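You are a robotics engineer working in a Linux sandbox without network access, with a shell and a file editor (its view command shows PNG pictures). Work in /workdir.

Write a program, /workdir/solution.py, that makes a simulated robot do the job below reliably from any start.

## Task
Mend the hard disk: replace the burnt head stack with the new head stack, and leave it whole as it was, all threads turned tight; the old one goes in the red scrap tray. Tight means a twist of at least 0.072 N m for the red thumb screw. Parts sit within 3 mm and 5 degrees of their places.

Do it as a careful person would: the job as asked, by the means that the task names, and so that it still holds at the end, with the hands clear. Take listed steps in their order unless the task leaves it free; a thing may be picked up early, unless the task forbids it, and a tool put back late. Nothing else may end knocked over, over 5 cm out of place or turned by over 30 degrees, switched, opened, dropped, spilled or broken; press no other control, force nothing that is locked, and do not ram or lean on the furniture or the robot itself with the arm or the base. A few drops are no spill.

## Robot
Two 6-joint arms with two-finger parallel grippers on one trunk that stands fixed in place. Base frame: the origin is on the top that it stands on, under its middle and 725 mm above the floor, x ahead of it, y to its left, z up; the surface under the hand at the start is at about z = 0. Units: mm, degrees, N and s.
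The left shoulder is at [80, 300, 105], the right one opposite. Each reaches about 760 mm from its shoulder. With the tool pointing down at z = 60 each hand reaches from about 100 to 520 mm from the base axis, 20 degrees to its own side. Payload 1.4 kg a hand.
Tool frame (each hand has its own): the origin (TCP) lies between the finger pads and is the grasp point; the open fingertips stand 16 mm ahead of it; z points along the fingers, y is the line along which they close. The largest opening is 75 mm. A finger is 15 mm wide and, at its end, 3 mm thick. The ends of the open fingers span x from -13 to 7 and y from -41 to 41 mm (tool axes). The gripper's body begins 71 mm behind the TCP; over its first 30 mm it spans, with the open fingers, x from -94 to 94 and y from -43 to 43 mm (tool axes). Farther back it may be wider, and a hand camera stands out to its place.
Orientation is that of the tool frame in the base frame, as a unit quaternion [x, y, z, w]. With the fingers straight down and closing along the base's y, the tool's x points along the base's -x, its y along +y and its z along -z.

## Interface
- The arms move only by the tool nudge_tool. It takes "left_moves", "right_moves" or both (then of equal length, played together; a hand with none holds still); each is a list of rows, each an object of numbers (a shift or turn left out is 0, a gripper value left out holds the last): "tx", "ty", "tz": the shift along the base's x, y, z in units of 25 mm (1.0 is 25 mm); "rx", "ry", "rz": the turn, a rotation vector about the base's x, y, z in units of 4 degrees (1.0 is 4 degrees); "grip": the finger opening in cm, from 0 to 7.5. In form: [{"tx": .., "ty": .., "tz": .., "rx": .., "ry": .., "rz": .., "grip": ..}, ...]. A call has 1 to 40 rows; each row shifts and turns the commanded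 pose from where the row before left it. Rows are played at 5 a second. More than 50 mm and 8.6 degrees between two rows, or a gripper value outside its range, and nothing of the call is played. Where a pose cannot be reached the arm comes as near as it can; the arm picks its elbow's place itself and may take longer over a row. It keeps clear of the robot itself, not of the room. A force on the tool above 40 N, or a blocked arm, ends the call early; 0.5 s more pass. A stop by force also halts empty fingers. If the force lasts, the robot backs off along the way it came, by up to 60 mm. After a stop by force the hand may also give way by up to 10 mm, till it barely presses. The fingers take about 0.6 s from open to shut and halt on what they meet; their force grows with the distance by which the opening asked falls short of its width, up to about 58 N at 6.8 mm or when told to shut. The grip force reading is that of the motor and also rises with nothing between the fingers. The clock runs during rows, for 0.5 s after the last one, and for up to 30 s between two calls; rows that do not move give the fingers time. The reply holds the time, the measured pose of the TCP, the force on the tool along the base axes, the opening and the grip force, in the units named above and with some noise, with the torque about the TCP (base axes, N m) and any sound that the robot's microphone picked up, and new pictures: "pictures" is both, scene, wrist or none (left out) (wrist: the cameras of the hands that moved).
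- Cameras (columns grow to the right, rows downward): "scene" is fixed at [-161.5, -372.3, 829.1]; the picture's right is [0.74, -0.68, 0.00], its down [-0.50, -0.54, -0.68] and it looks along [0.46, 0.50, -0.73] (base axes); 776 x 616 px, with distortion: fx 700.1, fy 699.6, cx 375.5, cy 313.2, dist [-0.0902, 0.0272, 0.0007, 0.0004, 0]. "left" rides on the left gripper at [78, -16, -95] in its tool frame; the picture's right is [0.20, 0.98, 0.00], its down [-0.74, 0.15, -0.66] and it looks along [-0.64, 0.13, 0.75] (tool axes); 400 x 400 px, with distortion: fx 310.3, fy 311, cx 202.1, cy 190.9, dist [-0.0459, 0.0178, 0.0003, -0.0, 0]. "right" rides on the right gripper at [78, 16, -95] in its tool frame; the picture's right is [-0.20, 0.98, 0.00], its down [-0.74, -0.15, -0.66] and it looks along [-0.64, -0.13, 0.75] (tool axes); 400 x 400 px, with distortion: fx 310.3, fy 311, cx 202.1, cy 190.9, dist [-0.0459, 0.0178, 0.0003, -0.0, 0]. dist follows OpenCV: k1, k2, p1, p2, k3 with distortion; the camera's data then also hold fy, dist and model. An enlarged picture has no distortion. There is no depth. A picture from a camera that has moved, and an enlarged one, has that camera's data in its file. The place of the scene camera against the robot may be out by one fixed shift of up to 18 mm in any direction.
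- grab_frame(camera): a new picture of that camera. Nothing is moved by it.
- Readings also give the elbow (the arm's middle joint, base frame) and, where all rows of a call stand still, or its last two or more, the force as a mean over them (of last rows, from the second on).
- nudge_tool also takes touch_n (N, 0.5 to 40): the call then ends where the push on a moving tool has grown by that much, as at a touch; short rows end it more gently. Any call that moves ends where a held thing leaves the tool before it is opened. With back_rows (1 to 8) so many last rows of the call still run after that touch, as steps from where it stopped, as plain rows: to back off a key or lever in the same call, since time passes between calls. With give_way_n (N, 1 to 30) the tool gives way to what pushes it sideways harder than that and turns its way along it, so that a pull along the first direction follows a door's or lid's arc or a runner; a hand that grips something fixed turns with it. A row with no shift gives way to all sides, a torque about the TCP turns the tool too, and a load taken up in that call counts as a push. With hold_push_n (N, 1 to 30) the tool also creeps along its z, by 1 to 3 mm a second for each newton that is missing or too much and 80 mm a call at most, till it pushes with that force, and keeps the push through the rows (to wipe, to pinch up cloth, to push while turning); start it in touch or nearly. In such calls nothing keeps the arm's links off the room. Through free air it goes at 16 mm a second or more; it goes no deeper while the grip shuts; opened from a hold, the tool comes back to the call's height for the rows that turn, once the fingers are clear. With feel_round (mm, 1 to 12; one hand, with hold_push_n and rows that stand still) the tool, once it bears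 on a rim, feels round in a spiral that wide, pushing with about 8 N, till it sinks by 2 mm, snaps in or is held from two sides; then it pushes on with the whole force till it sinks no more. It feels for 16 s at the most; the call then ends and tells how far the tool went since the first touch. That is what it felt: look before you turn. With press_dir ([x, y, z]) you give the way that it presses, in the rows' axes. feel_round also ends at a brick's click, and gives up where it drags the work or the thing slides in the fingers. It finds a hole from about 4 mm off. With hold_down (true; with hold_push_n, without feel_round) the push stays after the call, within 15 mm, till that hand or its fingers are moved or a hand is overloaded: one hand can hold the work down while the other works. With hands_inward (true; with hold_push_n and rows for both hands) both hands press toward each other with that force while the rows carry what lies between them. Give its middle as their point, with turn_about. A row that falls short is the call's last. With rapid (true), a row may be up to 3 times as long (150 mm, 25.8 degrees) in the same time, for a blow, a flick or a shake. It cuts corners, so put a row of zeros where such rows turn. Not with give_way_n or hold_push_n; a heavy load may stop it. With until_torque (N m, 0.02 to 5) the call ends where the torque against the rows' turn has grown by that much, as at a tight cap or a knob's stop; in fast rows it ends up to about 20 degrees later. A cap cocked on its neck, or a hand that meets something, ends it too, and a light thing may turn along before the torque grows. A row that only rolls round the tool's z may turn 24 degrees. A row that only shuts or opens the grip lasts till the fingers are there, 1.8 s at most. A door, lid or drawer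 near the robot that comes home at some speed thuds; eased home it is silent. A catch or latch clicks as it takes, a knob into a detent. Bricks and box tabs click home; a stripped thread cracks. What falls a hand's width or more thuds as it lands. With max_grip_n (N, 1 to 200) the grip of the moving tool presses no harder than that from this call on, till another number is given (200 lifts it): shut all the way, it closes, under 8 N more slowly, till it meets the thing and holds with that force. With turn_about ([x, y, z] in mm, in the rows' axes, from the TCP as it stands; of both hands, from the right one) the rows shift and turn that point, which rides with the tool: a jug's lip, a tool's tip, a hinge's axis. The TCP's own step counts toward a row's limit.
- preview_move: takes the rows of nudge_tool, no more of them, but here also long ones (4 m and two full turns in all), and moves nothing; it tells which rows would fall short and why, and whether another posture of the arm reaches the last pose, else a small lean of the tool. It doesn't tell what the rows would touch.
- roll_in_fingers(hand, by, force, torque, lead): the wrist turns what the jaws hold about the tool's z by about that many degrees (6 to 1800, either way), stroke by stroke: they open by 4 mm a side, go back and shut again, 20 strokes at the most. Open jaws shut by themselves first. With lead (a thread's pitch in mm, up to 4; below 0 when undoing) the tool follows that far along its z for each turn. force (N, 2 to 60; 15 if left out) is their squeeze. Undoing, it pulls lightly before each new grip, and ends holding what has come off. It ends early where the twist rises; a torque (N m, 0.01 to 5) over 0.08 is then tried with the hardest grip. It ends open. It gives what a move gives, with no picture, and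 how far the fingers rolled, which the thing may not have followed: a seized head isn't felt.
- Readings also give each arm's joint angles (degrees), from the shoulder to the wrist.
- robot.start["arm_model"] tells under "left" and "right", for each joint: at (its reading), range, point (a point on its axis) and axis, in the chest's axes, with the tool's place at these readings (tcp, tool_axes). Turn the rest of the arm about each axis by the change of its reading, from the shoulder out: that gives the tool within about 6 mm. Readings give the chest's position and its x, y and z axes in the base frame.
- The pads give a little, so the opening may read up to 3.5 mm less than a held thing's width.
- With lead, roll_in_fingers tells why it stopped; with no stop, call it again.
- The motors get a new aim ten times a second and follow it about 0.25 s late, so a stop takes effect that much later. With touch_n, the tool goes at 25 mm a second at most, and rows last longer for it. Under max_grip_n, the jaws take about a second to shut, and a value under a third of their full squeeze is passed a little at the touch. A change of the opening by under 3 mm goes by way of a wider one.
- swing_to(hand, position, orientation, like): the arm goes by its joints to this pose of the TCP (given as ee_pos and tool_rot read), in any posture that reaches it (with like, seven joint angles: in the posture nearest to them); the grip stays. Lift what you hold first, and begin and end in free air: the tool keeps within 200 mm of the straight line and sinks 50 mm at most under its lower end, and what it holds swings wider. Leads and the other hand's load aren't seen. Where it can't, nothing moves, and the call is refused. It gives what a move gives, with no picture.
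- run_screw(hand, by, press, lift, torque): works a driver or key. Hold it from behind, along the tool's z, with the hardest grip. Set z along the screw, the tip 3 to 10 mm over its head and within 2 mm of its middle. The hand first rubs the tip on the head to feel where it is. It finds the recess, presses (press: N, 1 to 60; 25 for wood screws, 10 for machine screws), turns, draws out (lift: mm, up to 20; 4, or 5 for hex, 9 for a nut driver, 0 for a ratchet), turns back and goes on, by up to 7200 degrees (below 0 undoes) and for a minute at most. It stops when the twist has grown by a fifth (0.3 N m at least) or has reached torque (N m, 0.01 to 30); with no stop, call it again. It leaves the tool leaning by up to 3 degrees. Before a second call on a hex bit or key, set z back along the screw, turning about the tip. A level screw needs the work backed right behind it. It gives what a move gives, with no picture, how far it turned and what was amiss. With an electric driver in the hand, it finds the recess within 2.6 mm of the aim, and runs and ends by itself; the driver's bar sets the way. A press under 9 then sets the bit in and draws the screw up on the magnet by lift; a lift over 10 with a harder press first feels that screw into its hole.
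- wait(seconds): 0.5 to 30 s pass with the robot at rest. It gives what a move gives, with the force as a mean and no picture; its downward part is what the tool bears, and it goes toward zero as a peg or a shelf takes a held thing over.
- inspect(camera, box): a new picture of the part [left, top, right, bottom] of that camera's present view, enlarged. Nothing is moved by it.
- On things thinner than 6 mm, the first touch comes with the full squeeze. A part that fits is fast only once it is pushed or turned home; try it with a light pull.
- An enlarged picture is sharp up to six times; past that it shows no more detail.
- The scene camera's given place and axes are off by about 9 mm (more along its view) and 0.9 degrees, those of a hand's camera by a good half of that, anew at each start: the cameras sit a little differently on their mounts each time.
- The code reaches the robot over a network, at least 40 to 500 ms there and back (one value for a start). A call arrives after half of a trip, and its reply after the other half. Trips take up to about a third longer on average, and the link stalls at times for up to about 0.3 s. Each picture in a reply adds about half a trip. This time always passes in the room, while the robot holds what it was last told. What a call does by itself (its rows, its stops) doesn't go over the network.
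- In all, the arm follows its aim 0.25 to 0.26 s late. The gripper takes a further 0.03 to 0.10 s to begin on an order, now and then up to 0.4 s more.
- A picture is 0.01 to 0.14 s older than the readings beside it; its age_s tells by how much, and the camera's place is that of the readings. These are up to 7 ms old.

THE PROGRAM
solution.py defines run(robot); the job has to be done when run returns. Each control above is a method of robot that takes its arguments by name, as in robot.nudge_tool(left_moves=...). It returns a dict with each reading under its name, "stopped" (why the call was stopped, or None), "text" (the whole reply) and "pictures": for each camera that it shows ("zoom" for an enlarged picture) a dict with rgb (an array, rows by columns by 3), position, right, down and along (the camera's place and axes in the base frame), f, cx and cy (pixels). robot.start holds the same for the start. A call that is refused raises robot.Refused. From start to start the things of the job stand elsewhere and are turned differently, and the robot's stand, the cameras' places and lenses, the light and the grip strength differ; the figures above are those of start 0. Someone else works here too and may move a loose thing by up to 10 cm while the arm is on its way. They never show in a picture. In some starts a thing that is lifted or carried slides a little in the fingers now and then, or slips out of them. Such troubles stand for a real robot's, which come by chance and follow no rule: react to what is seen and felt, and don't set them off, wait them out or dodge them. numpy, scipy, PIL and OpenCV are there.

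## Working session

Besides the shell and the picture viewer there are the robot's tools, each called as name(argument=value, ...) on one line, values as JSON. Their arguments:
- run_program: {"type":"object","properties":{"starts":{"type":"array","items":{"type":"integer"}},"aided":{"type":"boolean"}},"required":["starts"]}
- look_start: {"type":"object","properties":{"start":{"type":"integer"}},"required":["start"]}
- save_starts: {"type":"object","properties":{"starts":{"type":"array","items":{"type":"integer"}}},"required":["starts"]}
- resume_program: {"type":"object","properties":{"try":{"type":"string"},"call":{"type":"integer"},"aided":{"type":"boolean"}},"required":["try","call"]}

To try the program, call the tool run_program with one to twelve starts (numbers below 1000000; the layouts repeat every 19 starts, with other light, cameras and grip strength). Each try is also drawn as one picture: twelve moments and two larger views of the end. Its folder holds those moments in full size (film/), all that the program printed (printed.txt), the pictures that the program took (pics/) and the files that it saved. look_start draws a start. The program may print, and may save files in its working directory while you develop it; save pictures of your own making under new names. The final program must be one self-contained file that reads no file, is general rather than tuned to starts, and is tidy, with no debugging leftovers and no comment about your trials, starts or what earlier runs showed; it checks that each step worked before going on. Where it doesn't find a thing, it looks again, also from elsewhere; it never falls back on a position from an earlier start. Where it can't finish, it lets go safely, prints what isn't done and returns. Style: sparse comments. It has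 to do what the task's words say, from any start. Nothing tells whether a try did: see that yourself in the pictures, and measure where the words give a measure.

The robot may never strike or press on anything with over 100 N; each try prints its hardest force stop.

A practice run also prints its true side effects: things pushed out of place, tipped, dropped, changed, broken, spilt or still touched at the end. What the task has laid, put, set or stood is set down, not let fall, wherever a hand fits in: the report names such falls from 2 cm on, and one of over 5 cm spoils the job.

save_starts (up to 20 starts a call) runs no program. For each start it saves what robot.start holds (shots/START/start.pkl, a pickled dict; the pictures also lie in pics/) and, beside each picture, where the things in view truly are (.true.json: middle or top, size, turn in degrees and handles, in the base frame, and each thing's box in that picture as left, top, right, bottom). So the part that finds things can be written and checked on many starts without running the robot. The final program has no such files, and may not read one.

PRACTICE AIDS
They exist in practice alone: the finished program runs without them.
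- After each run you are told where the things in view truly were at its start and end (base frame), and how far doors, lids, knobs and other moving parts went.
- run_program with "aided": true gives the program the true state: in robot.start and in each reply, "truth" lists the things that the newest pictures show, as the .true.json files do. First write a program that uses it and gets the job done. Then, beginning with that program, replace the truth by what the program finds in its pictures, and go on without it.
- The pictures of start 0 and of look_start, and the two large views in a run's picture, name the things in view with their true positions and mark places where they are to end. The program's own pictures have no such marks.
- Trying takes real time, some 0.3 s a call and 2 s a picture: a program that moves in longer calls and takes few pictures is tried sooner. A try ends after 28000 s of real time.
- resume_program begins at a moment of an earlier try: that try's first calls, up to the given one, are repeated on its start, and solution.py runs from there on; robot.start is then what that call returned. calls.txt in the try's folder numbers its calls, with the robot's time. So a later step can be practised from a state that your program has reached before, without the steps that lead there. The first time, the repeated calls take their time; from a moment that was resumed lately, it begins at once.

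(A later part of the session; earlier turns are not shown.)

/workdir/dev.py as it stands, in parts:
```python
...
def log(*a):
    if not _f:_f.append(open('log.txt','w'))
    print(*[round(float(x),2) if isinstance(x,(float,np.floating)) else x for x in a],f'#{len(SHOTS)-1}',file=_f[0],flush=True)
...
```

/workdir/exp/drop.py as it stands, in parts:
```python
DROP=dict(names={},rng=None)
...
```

```bash
cd /workdir; cat > ev.sh <<'E'
grep -E "STEP|DROP|TRUTH|FAIL|ways|place|close|heard|down|Error" runs/$1/log.txt | sed "s/{'name': '[a-z ]*', 'centre'://; s/'size': \[[^]]*\],//; s/'foot_top_z.*}]//; s/  */ /g" | cut -c1-150
E
bash ev.sh 039_start213
```

```text
STEP 20 magnet #-1
 close magnet 41.5 40.8 49.7 [ 1.07 -0.08 11.01] #3
DROP magnet [186.78 6.36 63.07] #4
TRUTH [ [199.0, 9.0, 5.0], 'yaw': 48.0, 'tilt': 180, #5
ways 4 [11.03, 11.53, 13.41, 13.89] #11
place left [ -5.95 0. 1.65 -164.44 0. 73.21] to [195. 75.] 43.83 96.0 #12
 close magnet 41.0 0.0 42.9 [-3.9 -2.51 -2.24] #15
FAIL ready the fingers did not close on the magnet #15
ways 4 [11.06, 11.5, 13.41, 13.89] #34
place right [ 5.95 0. 1.65 0. 132. 0. ] to [195. 75.] 158.83 96.0 #35
 close magnet 41.0 40.8 50.0 [ 5. -1.24 1.01] #38
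 down [-0.83 0.69 -0.05] #40
ways 10 [0.74, 1.07, 1.17, 1.47, 1.79] #62
place right [ 0. 0. 10. 0. 24. 0.] to [195. 30.] 158.83 0.0 #63
 close magnet 41.5 40.8 50.1 [ 0.54 -0.22 9.85] #66
 down [-0.84 -0.24 -0.09] #68
TRUTH [ [196.0, 16.0, 5.0], 'yaw': 1.0, 'tilt': 0, 159.59 #70
STEP 21 magnet #70
 close magnet 41.5 40.8 49.9 [ 2.03 -0.39 9.41] #74
DROP magnet [183.16 3.79 50.3 ] #75
TRUTH [ [192.0, -3.0, 5.0], 'yaw': -16.0, 'tilt': 0, #76
TRUTH [ [192.0, -3.0, 5.0], 'yaw': -16.0, 'tilt': 0, 143.77 #77
STEP 22 magnet #77
 close magnet 41.5 40.8 49.8 [ 0.73 0.79 10.65] #81
DROP magnet [171.47 -24.01 60.25] #82
TRUTH [ [164.0, -27.0, 5.0], 'yaw': 112.0, 'tilt': 180, #83
ways 3 [11.04, 13.41, 13.71] #88
place left [ -5.95 0. 1.65 -164.44 0. 73.21] to [180. 75.] 43.83 96.0 #89
 close magnet 41.0 40.8 49.4 [-4.1 0.56 0.48] #92
 down [ 0.1 1.06 -1.85] #94
ways 11 [0.41, 0.5, 1.3, 1.35, 1.36] #99
place left [ 0. 0. 10. -55.62 0. 171.19] to [195. 30.] 43.83 0.0 #100
 close magnet 41.5 40.8 50.0 [-0.27 0.04 10.16] #103
 down [-0.25 -0.22 -1.14] #105
TRUTH [ [197.0, 16.0, 5.0], 'yaw': -115.0, 'tilt': 0, 43.97 #107
STEP 23 magnet #107
 close magnet 41.5 40.8 48.5 [ 0.65 0.84 10.35] #111
DROP magnet [179.96 -17.63 54.11] #112
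TRUTH [ [179.0, -21.0, 5.0], 'yaw': -31.0, 'tilt': 0, #113
TRUTH [ [179.0, -21.0, 5.0], 'yaw': -31.0, 'tilt': 0, 128.04 #116
STEP 20 new head stack #116
 close new head stack 15.0 14.0 33.5 [-2.11 0.23 12.4 ] #121
DROP new head stack [171.35 80.66 57.66] #122
TRUTH [ [178.0, 77.0, 7.0], 'yaw': -86.0, 'tilt': 0, #123
TRUTH [ [178.0, 77.0, 7.0], 'yaw': -86.0, 'tilt': 0, 73.02 #126
STEP 21 new head stack #126
 close new head stack 15.0 14.0 33.6 [-2.72 -0.2 12.47] #130
DROP new head stack [172.37 51.54 59.1 ] #131
TRUTH [ [172.0, 55.0, 7.0], 'yaw': -67.0, 'tilt': 0, #132
TRUTH [ [172.0, 55.0, 7.0], 'yaw': -67.0, 'tilt': 0, 92.2 #133
STEP 22 new head stack #133
 close new head stack 15.0 14.0 33.9 [-3.02 -0.39 12.56] #137
DROP new head stack [167.24 60.89 50.62] #138
TRUTH [ [168.0, 52.0, 7.0], 'yaw': -55.0, 'tilt': 0, #139
TRUTH [ [168.0, 52.0, 7.0], 'yaw': -55.0, 'tilt': 0, 104.02 #140
STEP 23 new head stack #140
 close new head stack 15.0 14.0 33.9 [-2.68 -0.16 13.19] #144
DROP new head stack [173.52 54.75 52.95] #145
TRUTH [ [181.0, 60.0, 7.0], 'yaw': -65.0, 'tilt': 0, #146
TRUTH [ [181.0, 60.0, 7.0], 'yaw': -65.0, 'tilt': 0, 93.7 #147
```

```bash
cd /workdir && cat build.sh && ./build.sh && wc solution.py src/*.py && tail -50 solution.py
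```

```text
#!/bin/bash
# usage: build.sh [exp/x.py ...]   (dev build);  build.sh final
cd /workdir
if [ "$1" = final ]; then cat src/[a-z]_*.py | grep -v '# dev$' > solution.py; else cat src/[a-z]_*.py dev.py "$@" > solution.py; fi
python3 -m py_compile solution.py
  1853  10686  89416 solution.py
   113    312   2388 src/a_geom.py
   282   1893  14265 src/b_vision.py
   129    853   6350 src/c_models.py
   344   2033  16219 src/d_arm.py
   352   2081  16880 src/e_hand.py
   566   3237  28918 src/f_job.py
  3639  21095 174436 total
                if l.startswith('heard'):log('   ***',l)
            if out.get('stopped') and 'torque' not in out['stopped']:log('   *** stopped',out['stopped'])
            return out
        return call
def truth(name,rep=None): return [o for o in ((rep or SHOTS[-1]).get('truth') or []) if o['name']==name and 'centre' in o]
def note_pic(eye,pic):
    pic.n=len(SHOTS)-1;SHOTS[-1].update(cam=eye.camera,**{k:getattr(eye,k) for k in('mount','opening','q','hold') if hasattr(eye,k)},held=getattr(getattr(eye,'held',None),'name',None))
def note_fit(fit,pics,T):
    p=pics[0];keep,uv,n,kind,_=fit.shape.edges(p,fit.T);ok=np.zeros(0,bool)
    if len(keep): off,sc=find_edges(p,uv,n,kind,3);ok=(sc>.2)&(abs(off)<1.5)
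    FITS.append(dict(n=p.n,names=sorted(set(fit.shape.names)),guess=T,T=fit.T,uv=uv.astype(np.float32),ok=ok,quality=fit.quality))
def state_of(job):
    def plain(v):
        if isinstance(v,Thing): return ('THING',v.name)
        if isinstance(v,Kinematics): return ('KIN',v.__dict__)
        return v
    def ok(v): return not isinstance(v,(Shape,Picture,Rec,Eye)) and not callable(v) and not (isinstance(v,(list,tuple)) and any(isinstance(x,(Thing,Eye)) for x in v))
    S={n:{k:plain(v) for k,v in o.__dict__.items() if ok(v)} for n,o in dict(job=job,left=job.left,right=job.right,scene=job.scene).items()}
    S['things']={t.name:{k:(v and v.name if k=='host' else v) for k,v in t.__dict__.items() if k in('T','host','undone')} for t in things_of(job)};return S
def things_of(job): return list({t.name:t for v in job.__dict__.values() for t in (v if isinstance(v,(list,tuple)) else [v]) if isinstance(t,Thing)}.values())
def restore(job,S):
    T={t.name:t for t in things_of(job)}
    for n,o in dict(job=job,left=job.left,right=job.right,scene=job.scene).items():
        for k,v in S[n].items():
            if isinstance(v,tuple) and len(v)==2 and isinstance(v[0],str) and v[0]=='KIN': o.kin.__dict__.update(v[1])
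            else: setattr(o,k,T[v[1]] if isinstance(v,tuple) and len(v)==2 and isinstance(v[0],str) and v[0]=='THING' else v)
    for k,v in S['things'].items():
        if k in T:T[k].__dict__.update(v);T[k].host=T.get(v.get('host'))
    for t in (job.cover,*job.screws): job.note(t,t.host)
class Halt(BaseException): pass
def checkpoint(job,i,name):
    if i<DEV.get('first',0): return False
    log('STEP',i,name,'calls',DEV.get('calls',0)+len(REC),'clock',job.left.robot.last.get('clock'))
    pickle.dump(dict(state=state_of(job),calls=DEV.get('calls',0)+len(REC)),open(f'ck{i}.pkl','wb'))
    if DEV['stop'] is not None and i>=DEV['stop']: raise Halt
    return DEV['only'] is None or i in DEV['only']
def main(job): job.work()
def run(robot):
    robot=Rec(robot)
    try:
        if DEV['resume']:
            d,i=DEV['resume'];robot.start=pickle.load(open(f'/workdir/runs/{d}/start.pkl','rb'))
        pickle.dump(robot.start,open('start.pkl','wb'));job=Job(robot)
        if DEV['resume']:
            C=pickle.load(open(f'/workdir/runs/{d}/ck{i}.pkl','rb'));restore(job,C['state']);DEV.update(first=i,calls=C['calls'])
        main(job)
    except Halt: pass
    except Exception: log(traceback.format_exc());print('EXC',traceback.format_exc()[-300:])
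    log('END clock',robot.last.get('clock'),'cpu',time.process_time())
    pickle.dump(dict(rec=REC,shots=SHOTS,fits=FITS),open('rec.pkl','wb'))
```

```bash
cd /workdir && cat src/f_job.py
```

```text
# ---------------------------------------------------------------- the job

IDLE = 10.0  # degrees of a stroke that the screw does not follow
TIGHT = 0.095  # N m, with a margin over what is asked
LEANS = (0, -12, 12, -24, 24, -36, 36)
ROLLS = (0, 30, -30, 60, -60, 80, -80, 100, -100, 120, -120)
TRIES = 8


class Job:
    def __init__(self, robot):
        self.left, self.right, self.scene = Hand(robot, "left"), Hand(robot, "right"), Overhead(robot)
        self.disk = Thing("disk", cradle().plus(cover(), COVER_SEAT))
        self.holder, self.tray, self.stand = Thing("screw holder", holder()), Thing("tray", tray()), Thing("stand", stand())
        self.cover = Thing("cover", cover(), [grasp(27.5, 270, lean) for lean in (-8, -20)],
                           [grasp(27.5, yaw, lean) for lean in (0, -20) for yaw in range(0, 360, 45)],
                           14, 45, 76, (0, -135, 0))
        by_plate = [grasp(10, yaw + end, lean) for yaw in (0, 90) for lean in LEANS for end in (180, 0)]
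        overturning = [grasp(7, end, lean) @ pose(-back * UP) for end in (180, 0)
                       for lean, back in ((42, 3), (-54, 3), (-72, 3), (-90, 3), (90, 3), (-144, 7), (132, 8), (-175, 5))]
        self.magnet = Thing("magnet", magnet(), [grasp(8, 180, -27) @ pose(-2.5 * UP)], by_plate + overturning, 10, 50, 64, (-115, 0, 69))
        by_hub = [grasp(12.3, 180, x=-2.5)]
        anyhow = [grasp(z, yaw, lean, x) for z, x in ((12, 0), (14, 0), (10, 14), (12, 14), (10, 28))
                  for lean in LEANS for yaw in (180, 0)]
        self.new = Thing("new head stack", stack(LIGHT), by_hub, anyhow, 8, 40, 78, (-110, 100, 69))
        self.burnt = Thing("burnt head stack", stack(0), by_hub, anyhow, 8, 40, 66, (-110, 100, 69))
        by_head = [grasp(HEAD, yaw, lean) for lean in (-8, -16) for yaw in ROLLS]
        self.screws = [Thing(f"screw {k + 1}", screw(), by_head, gap=13, force=30) for k in range(4)]
        self.lying = Fallen("fallen screw", Shape().plus(screw(), LYING), [grasp(7.8, 0, -49) @ pose(-2.5 * UP)],
                           [grasp(9, yaw, lean) for lean in LEANS for yaw in (0, 180)], 8, 30, 76, (120, 0, -50))
        self.upended = Thing("fallen screw", Shape().plus(screw(), UPENDED), [grasp(9, yaw, -36) for yaw in range(0, 360, 30)],
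                             [grasp(8, yaw, lean) for lean in (0, -20) for yaw in range(0, 360, 20)], 8, 30, 76, (120, 0, -50))
        self.disk.enough, self.magnet.enough, self.lying.others = 0.42, 0.78, self.screws
        self.magnet.symmetric = self.holder.symmetric = True
        self.magnet.rests += [self.magnet.tipped([0, angle, 0]) for angle in (57, 90, 180)]
        self.magnet.mark = Shape().prism("plate", PLATE, 8, 10.36, -MAT, step=1.5)
        self.new.mark = self.new.shape.only("wire", "bore")
        for thing in self.screws:
            thing.showing = thing.shape.only("head")
        self.failures = 0

    @property
    def things(self):
        return [self.disk, self.holder, self.tray, self.stand, self.cover, self.magnet, self.new, self.burnt, *self.screws]

    def seats(self):
        return [(self.cover, COVER_SEAT), (self.magnet, MAGNET_SEAT), (self.burnt, STACK_SEAT @ PARKED), (self.new, STACK_SEAT @ PARKED),
                *((thing, flat_pose(*post, SCREW_HOME)) for thing, post in zip(self.screws, POSTS))]

    def seat_of(self, thing):
        return self.disk.T @ dict(self.seats())[thing]

    def hole(self, thing):
        return self.holder.T @ pose([HOLDER_HOLES[self.screws.index(thing)], 0, 4])

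    def mouth(self, thing):
        return self.seat_of(thing)[:3, 3] + UP * THREAD

    def note(self, thing, host):
        """Notes what the thing now sits in, if anything, and keeps the shapes of disk and holder in step."""
        thing.host, shut = host, (host if thing is self.cover else self.cover.host) is self.disk
        self.disk.shape, self.holder.shape = cradle() if shut else body(), holder()
        for part, seat in self.seats():
            if part.host is self.disk and (part is self.cover or part in self.screws or not shut):
                self.disk.shape = self.disk.shape.plus(part.shape, seat, part is self.cover)
            elif part.host is self.holder:
                self.holder.shape = self.holder.shape.plus(part.shape, inv(self.holder.T) @ self.hole(part), False)

    # ---- finding things

    def park(self):
        for hand in (self.right, self.left):
            if not hand.held:
                hand.park()

    def use(self, hand):
        """Clears the other arm away; at first use, learns this arm's errors from looks at the disk."""
        (self.right if hand is self.left else self.left).park()
        if not hand.aligned:
            views = [hand.view_of(self.disk.middle, [roll], 90) for roll in (0, 65, -65)]
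            seen = 0
            for view in (view for view in views if view is not None):
                hand.travel(view, 100)
                hand.find_mount()
                seen += hand.mounted and hand.sight(self.disk)
            require(seen > 1, f"the {hand.side} hand does not see the disk")
            hand.aligned = True

    def sight(self):
        return self.left.sight(self.disk)

    def survey(self):
        disk, scene, hand = self.disk, self.scene, self.left
        for arm in (hand, self.right):
            arm.find_mount()
            arm.choose_rest(scene.camera[:3, 3], self.failures)
        self.park()
        views = scene.survey()
        require(scene.spot(disk, views, [ROUGH, ASKEW]), "the disk is not found")
        level = flat_pose(*disk.T[:2, 3], 0, yaw_of(disk.T))
        scene.camera, disk.T = level @ inv(disk.T) @ scene.camera, level
        for thing in (self.holder, self.tray, self.stand, self.new):
            scene.spot(thing, views)
        seen, view = disk.copy(), hand.view_of(disk.middle, height=100)
        require(view is not None, "the disk is out of reach")
        hand.travel(view, 100)
        require(hand.measure(seen, [spread(s, s, 8, 4, 4, 5) for s in (15, 25, 40)]), "the left hand does not see the disk")
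        shift = (seen.T - disk.T)[:3, 3] * [1, 1, 0]
        scene.camera = shifted(scene.camera, shift)
        for thing in self.things:
            thing.T = None if thing.T is None else shifted(thing.T, shift)
        for thing in (self.cover, self.magnet, self.burnt, *self.screws):
            thing.T = self.seat_of(thing)
            self.note(thing, disk)
        self.use(hand)

    def look_for(self, thing, point):
        """Seeks the thing round a point with the camera of a hand that gets there."""
        for hand in (self.left, self.right)[:1 if self.left.held else 2]:
            view = hand.view_of(point, np.roll(VIEW_ROLLS, -(self.failures // 2)))
            if view is not None:
                self.use(hand)
                hand.travel(view)
                if thing.T is not None and norm(thing.middle - point) < 20 and hand.measure(thing, (ROUGH, ASKEW, TUMBLED), 0.8, 70):
                    return hand
                pic = hand.picture()
                return hand if hand.spot(thing, [(pic, point + 60 * heading(a), 45) for a in range(45, 360, 90)]) else None

    def find(self, thing):
        """Looks where the thing was, then from overhead, then ever farther round. Gives the hand that sees it."""
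        def guesses():
            last = (self.disk if thing.T is None else thing).middle
            if thing.T is not None:
                yield last
            self.park()
            if self.scene.spot(thing, self.scene.survey()):
                yield thing.middle
            tour = [apply(self.disk.T, [x, y, 0]) for x in range(-170, 171, 85) for y in range(-200, 301, 100)]
            for point in sorted(tour, key=lambda point: norm(point - last)):
                if self.look_for(thing, point):
                    yield thing.middle

        for point in guesses():
            hand = self.look_for(thing, point)
            if hand:
                return hand
        raise Failure(f"the {thing.name} is not found")

    # ---- moving loose things

    def usable(self, hand, thing, grasps):
        """The grasps that the hand reaches with room for its fingers, each after its cost, the best first."""
        others = [other for other in self.things if other.name != thing.name and other.T is not None and not other.host
                  and other.distance(thing.middle) < 130]
        rated = []
        for rank, grip in enumerate(grasps):
            tool, width = thing.T @ grip, thing.width(grip)
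            points = apply(tool, np.vstack([finger_points(width + thing.gap), finger_points(width), BODY_POINTS]))
            room = min([points[:, 2].min() + 1] + [other.distance(points) for other in others])
            if room > (0.5 if self.failures < 3 else -3) and hand.reaches(tool):
                slant = 2 * (1 + tool[2, 2]) + tilt_of(thing.righted(grip)) / 10
                rated.append((rank / len(grasps) + max(0, 2.5 - room) + slant, grip))
        return sorted(rated, key=lambda r: r[0])

    def free_place(self, thing, ways):
        """The first of the ways (hand and grasp) that reaches a bare spot where the thing is handy, and that spot."""
        def cost(point):
            return norm(point - spare[:3, 3]) + 4 * (TRUNK[1:, 2] + 145 - norm(point[:2] - TRUNK[1:, :2], axis=1)).clip(0).sum()

        def clear(hand, tool):
            points = apply(tool, BODY_POINTS)
            return (room(points[points[:, 2] < 26]) > 10).all() and hand.reaches(tool)

        self.park()
        room, spare = self.scene.bare_mat(), self.disk.T @ flat_pose(*thing.spare[:2], 0, thing.spare[2])
        grid = np.array([[x, y, 0.0] for x in range(90, 480, 15) for y in range(-240, 380, 15)])
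        outline = np.vstack([s * thing.shape.rows[::3, :3] for s in (1, 0.75, 0.5, 0.25)] + [[12 * heading(a) for a in range(0, 360, 60)]])
        yaws = yaw_of(spare) + np.array([0, 25, -25, 50, 90, -60, 120, 150])
        places = [(cost(p) + 8 * rank, p, yaw) for rank, yaw in enumerate(yaws)
                  for p in grid[room(grid[:, None] + outline @ rotz(yaw).T).min(1) > 14]]
        places = [flat_pose(*p, yaw) for _, p, yaw in sorted(places, key=lambda p: p[0])]
        for hand, grip in ways:
            rest = thing.righted(grip)
            later = thing.fitting if tilt_of(rest) < 110 else [grasp(10, end, 36) for end in (0, 180)]
            for place in places:
                if clear(hand, place @ rest @ grip) and any(all(clear(self.left, shifted(place, 5 * heading(a)) @ again)
                                                                for a in (0, 120, 240)) for again in later):
                    log("place", hand.side, pose_twist(grip @ pose(PAD, DOWN)), "to", place[:2, 3], yaw_of(place), tilt_of(rest))  # dev
                    return hand, grip, place @ rest
        raise Failure(f"no hand can move the {thing.name} to a free spot")

    def pick(self, hand, thing, grip):
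        self.use(hand)
        hand.close_in(thing, grip, lambda: hand.measure(thing, (KNOWN, ROUGH, ASKEW)))
        hand.rise(20)
        hand.check_hold()
        self.note(thing, None)

    def put_aside(self):
        for hand in (self.right, self.left):
            if hand.held:
                hand.set_down(self.free_place(hand.held, [(hand, inv(hand.hold))])[2])

    def lay_ready(self, thing):
        """Moves the thing till the left hand can take it as it has to be built in, and gives that grasp."""
        self.put_aside()
        for _ in range(5):
            hand = self.find(thing)
            for other in (self.holder, self.stand, self.tray):
                if other.T is not None and other.distance(thing.middle) < 40:
                    hand.measure(other)
            if tilt_of(thing.T) < 8 and thing.T[2, 3] < 5:
                thing.T = flat_pose(*thing.T[:2, 3], 0, yaw_of(thing.T))
                fitting = self.usable(self.left, thing, thing.fitting)
                if fitting and fitting[0][0] < 1.35:
                    return fitting[0][1]
            ways = sorted(((cost + 0.3 * (hand is self.right), hand, grip) for hand in (self.left, self.right)
                           for cost, grip in self.usable(hand, thing, thing.moving)), key=lambda way: way[0])
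            log("ways", len(ways), [round(float(w[0]), 2) for w in ways[:5]])  # dev
            first = min(self.failures % 3, len(ways) - 1)
            hand, grip, place = self.free_place(thing, [way[1:] for way in ways[first:first + 8]])
            self.pick(hand, thing, grip)
            hand.set_down(place)
        raise Failure(f"the {thing.name} cannot be laid ready")

    def take(self, thing):
        self.pick(self.left, thing, self.lay_ready(thing))

    def draw_out(self, thing, host):
        """Lifts the held part out. If what it sat in comes along, sets both back and lets go."""
        hand, start, before = self.left, self.left.tool, host.copy()
        seen = hand.measure(before)
        hand.rise(9, 2)
        if hand.tool[2, 3] < start[2, 3] + 5:
            hand.dip(-3, PAD)
        after, gained = before.copy(), hand.tool[2, 3] - start[2, 3]
        lifted = 3.6
        if seen and hand.measure(after, (KNOWN, spread(2, 2, 4, 3, 3, 1))):
            lifted = apply(after.T @ inv(before.T), thing.T[:3, 3])[2] - thing.T[2, 3]
        log(" host lifted", lifted, "of", gained)  # dev
        if lifted > gained / 2:
            hand.move(shifted(start, -UP), 2, 0)
            hand.sink(hand.tool[2, 3] - start[2, 3] - 0.5, PAD)
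            hand.held = None
            hand.grip(hand.opening + thing.gap + 1)
            return False
        self.note(thing, None)
        hand.move(shifted(start, UP * 18), 3, 0)
        hand.check_hold()
        return True

    # ---- screws

    def head_grasp(self, thing):
        """The grasp of a screw that is home, at roll 0, and the rolls between which the hand can turn it."""
        hand, point, rolls, best = self.left, self.seat_of(thing)[:3, 3], np.arange(-135, 136, 5), None
        for lean in (-8, -14, 0, 8):
            barred = np.array([roll for roll in rolls if not hand.reaches(hand.facing(point, roll) @ grasp(HEAD, lean=lean), 22, 5)])
            span = barred[barred < 0].max(initial=-140) + 5, barred[barred >= 0].min(initial=140) - 5
            if best is None or np.ptp(span) > np.ptp(best[1]) + 20:
                best = hand.facing(point) @ grasp(HEAD, lean=lean), span
            if np.ptp(best[1]) > 190:
                break
        log(" span", best[1])  # dev
        require(np.ptp(best[1]) > 80, f"the {thing.name} is out of reach")
        return best

    def straddle(self, thing, head, roll):
        """Brings the open fingers round the head of a screw in the disk, and sees how far it stands above its tight place."""
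        hand, seat = self.left, self.seat_of(thing)
        head = shifted(head, UP * thing.undone)
        goal = rolled(head, roll)
        if norm(apply(hand.tool, PAD) - apply(head, PAD)) > 6:
            hand.grip(ROUND_HEAD)
            hand.go(shifted(goal, UP * 20))
            self.sight()
            hand.move(shifted(goal, UP))
        if abs(hand.roll_from(head) - roll) > 8:
            hand.follow(hand.ring(head, (hand.roll_from(head), roll)))
        thing.T = shifted(seat, UP * thing.undone)
        require(self.sight(), "the disk is not seen")
        if not hand.measure(thing, [spread(0.4, 0.4, 2, 0.5, 0.5, 0.01)]):
            hand.rise(20)
            if not self.stands_at(thing, self.mouth(thing)) or norm((thing.middle - self.mouth(thing))[:2]) > 1.5:
                self.note(thing, None)
            raise Failure(f"the {thing.name} is not seen in its thread")
        log(" rise", thing.name, thing.T[:3, 3] - seat[:3, 3], thing.undone)  # dev
        hand.settle(goal, PAD, 0.8, 5, 1.2)
        return thing.T[2, 3] - seat[2, 3]

    def spin(self, thing, head, rolls, strokes, forces, **options):
        """Turns the screw stroke by stroke, till it has stopped two in a row."""
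        hand, bias, stops = self.left, np.zeros(3), 0
        lead = np.sign(rolls[1] - rolls[0]) * (np.ptp(rolls) - IDLE) / 360 * PITCH
        for k in range(strokes):
            thing.undone = np.clip(thing.undone + lead, 0, THREAD)
            free = hand.stroke(shifted(head, UP * thing.undone), rolls, bias, max_grip_n=forces[k > 0], **options)
            require(not hand.heard("crack"), f"the thread of the {thing.name} cracked")
            miss = apply(hand.tool, PAD) - apply(head, PAD) - UP * thing.undone
            log("  stroke", miss, free)  # dev
            bias, stops = (bias - 0.6 * miss).clip(-4, 4), 0 if free else stops + 1
            if stops == 2:
                break

    def unscrew(self, thing):
        """The stroke that frees the screw does not let go of it, since a loose screw is easily flung out."""
        hand, (head, rolls) = self.left, self.head_grasp(thing)
        gain = np.ptp(rolls) - IDLE
        for _ in range(8):
            thing.undone = min(thing.undone, self.straddle(thing, head, rolls[0]) + 0.7)
            turn = (THREAD - thing.undone) / PITCH * 360 - gain / 2
            if turn > gain / 4:
                strokes = int(turn / gain) + 1
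                self.spin(thing, head, (rolls[0], rolls[0] + turn / strokes + IDLE), strokes, (45, 25))
                continue
            hand.close_on(thing, thing.width(grasp(HEAD)))
            hand.follow(hand.ring(shifted(head, UP * (THREAD - 0.5)), rolls), 0)
            if self.draw_out(thing, self.cover):
                return
        raise Failure(f"the {thing.name} does not come loose")

    def upright(self, points, rolls):
        """A pose of the held screw at one of the points, in which the hand reaches it and has room."""
        hand = self.left
        for point, roll in itertools.product(points, rolls):
            place = hand.facing(point, roll + 90 - bearing(inv(hand.hold)[:3, 1]))
            if self.usable(hand, hand.held.copy(shifted(place, 2 * UP)), [inv(hand.hold)]):
                return place
        raise Failure(f"the place for the {hand.held.name} is out of reach")

    def enter(self, mouths, rolls):
        """Lowers the held screw through the cover onto the mouth of a thread."""
        place = self.upright(mouths, rolls)
        self.left.insert(lambda: place, 4.7, self.sight, 0.8)
        return place

    def stands_at(self, thing, point):
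        hand, view = self.left, self.left.view_of(point)
        thing.T = hand.facing(point)
        if view is not None:
            hand.go(view)
        return hand.measure(thing, (KNOWN, ASKEW), 0.6) and norm(thing.T[:3, 3] - point) < 5

    def pick_fallen(self, thing):
        """A screw on its head is first laid on its side. From there a slanting grasp lets the hand stand it up."""
        hand, lying, upended = self.left, self.lying, self.upended
        self.note(thing, None)
        thing.T = None
        self.find(lying)
        if lying.T[2, 0] > 0.8:
            upended.T = pose((lying.T @ LYING @ inv(UPENDED))[:3, 3])
            self.take(upended)
            hand.held, hand.hold = lying, inv(grasp(7.3, 0, 54, 3.4))
        self.take(lying)
        hand.held, hand.hold, lying.T = thing, hand.hold @ LYING, None

    def take_screw(self, thing):
        """Gets a loose screw upright into the fingers, from the holder or from wherever it has got to."""
        hand, mouths = self.left, [self.mouth(other) for other in self.screws if other.host is not self.disk]
        if hand.held is not thing:
            self.put_aside()
        if self.failures:
            self.find(self.holder)
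        for _ in range(4):
            self.use(hand)
            if hand.held and tilt_of(hand.hold) > 155:
                return
            if hand.held:
                self.enter(mouths, ROLLS)
                hand.let_go()
            elif any(self.stands_at(thing, point) for point in (self.hole(thing)[:3, 3], *mouths)):
                self.pick(hand, thing, max(thing.fitting, key=lambda grip: hand.reaches(thing.T @ grip)))
            else:
                self.pick_fallen(thing)
        raise Failure(f"the {thing.name} cannot be stood up")

    def remove_screw(self, thing):
        hand = self.left
        self.use(hand)
        if thing.host is self.disk:
            self.unscrew(thing)
        self.take_screw(thing)
        axes = self.upright([self.hole(thing)[:3, 3]], ROLLS)[:3, :3]
        hand.insert(lambda: pose(self.hole(thing)[:3, 3], axes), 8, lambda: hand.measure(self.holder), 0.8)
        hand.let_go()
        require(hand.measure(thing) and norm((thing.T - self.hole(thing))[:3, 3]) < 4, f"the {thing.name} is not in the holder")
        self.note(thing, self.holder)

    def fit_screw(self, thing):
        hand, inward = self.left, self.disk.middle - self.mouth(thing)
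        self.use(hand)
        head, rolls = self.head_grasp(thing)
        if thing.host is not self.disk:
            self.take_screw(thing)
            place = self.enter([self.mouth(thing)], sorted((0, 30, 60, 90), key=lambda roll: rolled(head, roll)[:3, 0] @ inward))
            turn = hand.ring(shifted(place, -2 * UP) @ inv(hand.hold), (0, rolls[0] + 10 - hand.roll_from(head)))
            hand.held, thing.undone = None, THREAD
            self.note(thing, self.disk)
            hand.follow(turn, 0)
            hand.grip(ROUND_HEAD)
        self.tighten(thing, head, rolls[::-1])

    def tighten(self, thing, head, rolls):
        """The grip is so light that the fingers slide on the head before the thread is harmed."""
        hand, lead = self.left, (np.ptp(rolls) - IDLE) / 360 * PITCH
        for force in (23, 23, 26, 30, 35):
            thing.undone = np.clip(self.straddle(thing, head, rolls[0]) + 0.3, thing.undone, THREAD)
            self.spin(thing, head, rolls, int(thing.undone / lead + 4), (14, 14), until_torque=0.05)
            if self.straddle(thing, head, rolls[0]) < 1 and hand.twist(head, rolls[0], force) > TIGHT:
                return hand.rise(20)
        raise Failure(f"the {thing.name} does not get tight")

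    # ---- cover, magnet and head stacks

    def remove(self, thing, take_off):
        hand = self.left
        if thing.host is self.disk:
            _, grip, place = self.free_place(thing, [(hand, grip) for grip in thing.fitting])
            take_off(grip)
            hand.check_hold()
            hand.set_down(place)
        else:
            self.lay_ready(thing)

    def lift_cover(self, grip):
        hand, thing = self.left, self.cover
        hand.close_in(thing, grip, self.sight)
        self.note(thing, None)
        hand.rise(22, 3)

    def pull_magnet(self, grip):
        """The magnet holds harder than the disk weighs, so the right hand keeps the disk down."""
        hand, helper, thing, axes = self.left, self.right, self.magnet, self.disk.T[:3, :3]
        press = self.disk.T @ pose([-48, -42.5, 15.9], rotz(-97) @ rotm([0, 47, 0]) @ rotz(90) @ DOWN) @ pose(-TIP * UP)
        aside = shifted(press, axes @ [-8, -60, 45])
        self.use(helper)
        helper.grip(0, 10)
        helper.travel(aside)
        helper.sight(self.disk)
        hand.close_in(thing, grip, self.sight)
        for step in ([0, -6, 12], [0, 0, 4]):
            helper.move(shifted(press, axes @ step), 8)
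            helper.sight(self.disk)
        helper.move(shifted(press, -UP), 3, 0)
        resting, start, slack = helper.aim, hand.tool, hand.aim
        try:
            helper.ease_to(resting + helper.strain(axes @ [0, 4, -18], TIP * UP), 8)
            pull = hand.strain(unit(2 * UP - start[:3, 2]), PAD)
            for force in range(5, 20):
                hand.ease_to(slack + force * pull, 1)
                log("  pull", force, (hand.tool - start)[:3, 3])  # dev
                if hand.heard("pop") or hand.tool[2, 3] > start[2, 3] + 4.5:
                    break
            else:
                hand.ease_to(slack)
                hand.let_go()
                raise Failure("the magnet does not come off")
            hand.move(shifted(start, UP * 14), 3, 0)
            self.note(thing, None)
        finally:
            helper.ease_to(resting)
            helper.move(shifted(press, axes @ [0, -15, 15]))
            helper.move(aside)
        helper.park()

    def scrap_stack(self):
        hand, thing = self.left, self.burnt
        self.find(self.tray)
        self.use(hand)
        if thing.host is self.disk:
            hand.close_in(thing, pose([0, 0.3, 0]) @ thing.fitting[0], self.sight, 3.5)
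            require(self.draw_out(thing, self.disk), "the burnt head stack sticks")
        if hand.held is not thing:
            self.find(thing)
            if self.tray.distance(thing.middle) < 0:
                return
            self.take(thing)
        places = (flat_pose(*self.tray.middle[:2], 4, yaw_of(self.tray.T) + turn + end) @ pose(thing.shape.middle * [-1, 0, 0])
                  for turn in (0, 15, -15, 30, -30, 45, -45) for end in (0, 180))
        place = next((place for place in places if hand.reaches(place @ inv(hand.hold), 45)), None)
        require(place is not None, "the tray is out of reach")
        hand.carry(shifted(place, UP * 26))
        before = self.tray.middle
        require(hand.measure(self.tray) and norm(self.tray.middle - before) < 10, "the tray is not where it was")
        hand.set_down(place)

    def fit(self, thing, put_in):
        hand, seat = self.left, self.seat_of(thing)
        if thing.host is None:
            self.take(thing)
            put_in(seat)
            hand.let_go()
            self.note(thing, self.disk)
        require(self.sight(), "the disk is not seen")
        seen = hand.measure(thing)
        miss = pose_twist(inv(seat) @ thing.T)
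        log("seated", thing.name, miss)  # dev
        if not seen or norm(miss[:3]) > 2.5 or norm(miss[3:]) > 4:
            self.note(thing, None)
            raise Failure(f"the {thing.name} does not sit in its place")
        thing.T = seat

    def thread_stack(self, seat):
        self.left.insert(lambda: seat, 11, self.sight, 0.9, 0.5)

    def snap_magnet(self, seat):
        hand = self.left
        hand.insert(lambda: seat, 5, self.sight, 0.7, 0.6)
        slack = hand.aim
        for force in (4, 8, 12):
            hand.ease_to(slack + hand.strain(-force * unit(2 * UP - hand.tool[:3, 2]), PAD), 3)
            log("  push", force, pose_twist(inv(seat) @ hand.load))  # dev
        hand.ease_to(slack)

    def lower_cover(self, seat):
        self.left.insert(lambda: seat, 15, lambda: True, 1.3, 0.3)

    # ---- the whole

    def recover(self):
        """Frees the hands after a failed step; a loose thing that is still in the fingers stays there."""
        for hand in (self.right, self.left):
            if hand.held and (hand.held.host or hand.opening < EMPTY):
                hand.held = None
            if not hand.held and hand.tool[2, 3] < TRAVEL:
                hand.grip(min(hand.opening + 6, 75))
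            if hand.tool[2, 3] < TRAVEL - 20:
                hand.rise(20)

    def attempt(self, name, step, *args):
        for self.failures in range(TRIES):
            try:
                step(*args)
                return True
            except (Failure, ValueError, self.left.robot.Refused) as failure:
                print(f"Trouble in the step '{name}': {failure}.")
                log("FAIL", name, failure)  # dev
                with contextlib.suppress(Failure):
                    self.recover()
        return False

    def work(self):
        steps = [("find the disk", self.survey),
                 ("lay the new head stack ready", self.lay_ready, self.new),
                 ("find the screw holder", self.find, self.holder),
                 *((f"take out {thing.name}", self.remove_screw, thing) for thing in self.screws),
                 ("take off the cover", self.remove, self.cover, self.lift_cover),
                 ("take off the magnet", self.remove, self.magnet, self.pull_magnet),
                 ("put the burnt head stack in the tray", self.scrap_stack),
                 ("fit the new head stack", self.fit, self.new, self.thread_stack),
                 ("fit the magnet", self.fit, self.magnet, self.snap_magnet),
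                 ("fit the cover", self.fit, self.cover, self.lower_cover),
                 *((f"fit and tighten {thing.name}", self.fit_screw, thing) for thing in self.screws)]
        for k, step in enumerate(steps):
            if not checkpoint(self, k, step[0]): continue  # dev
            if not self.attempt(*step):
                print("Not done: " + "; ".join(step[0] for step in steps[k:]) + ".")
                self.attempt("set down what is held", self.put_aside)
                break
        else:
            print("The disk is mended.")
        self.attempt("take the hands away", self.park)


def run(robot):
    Job(robot).work()
```

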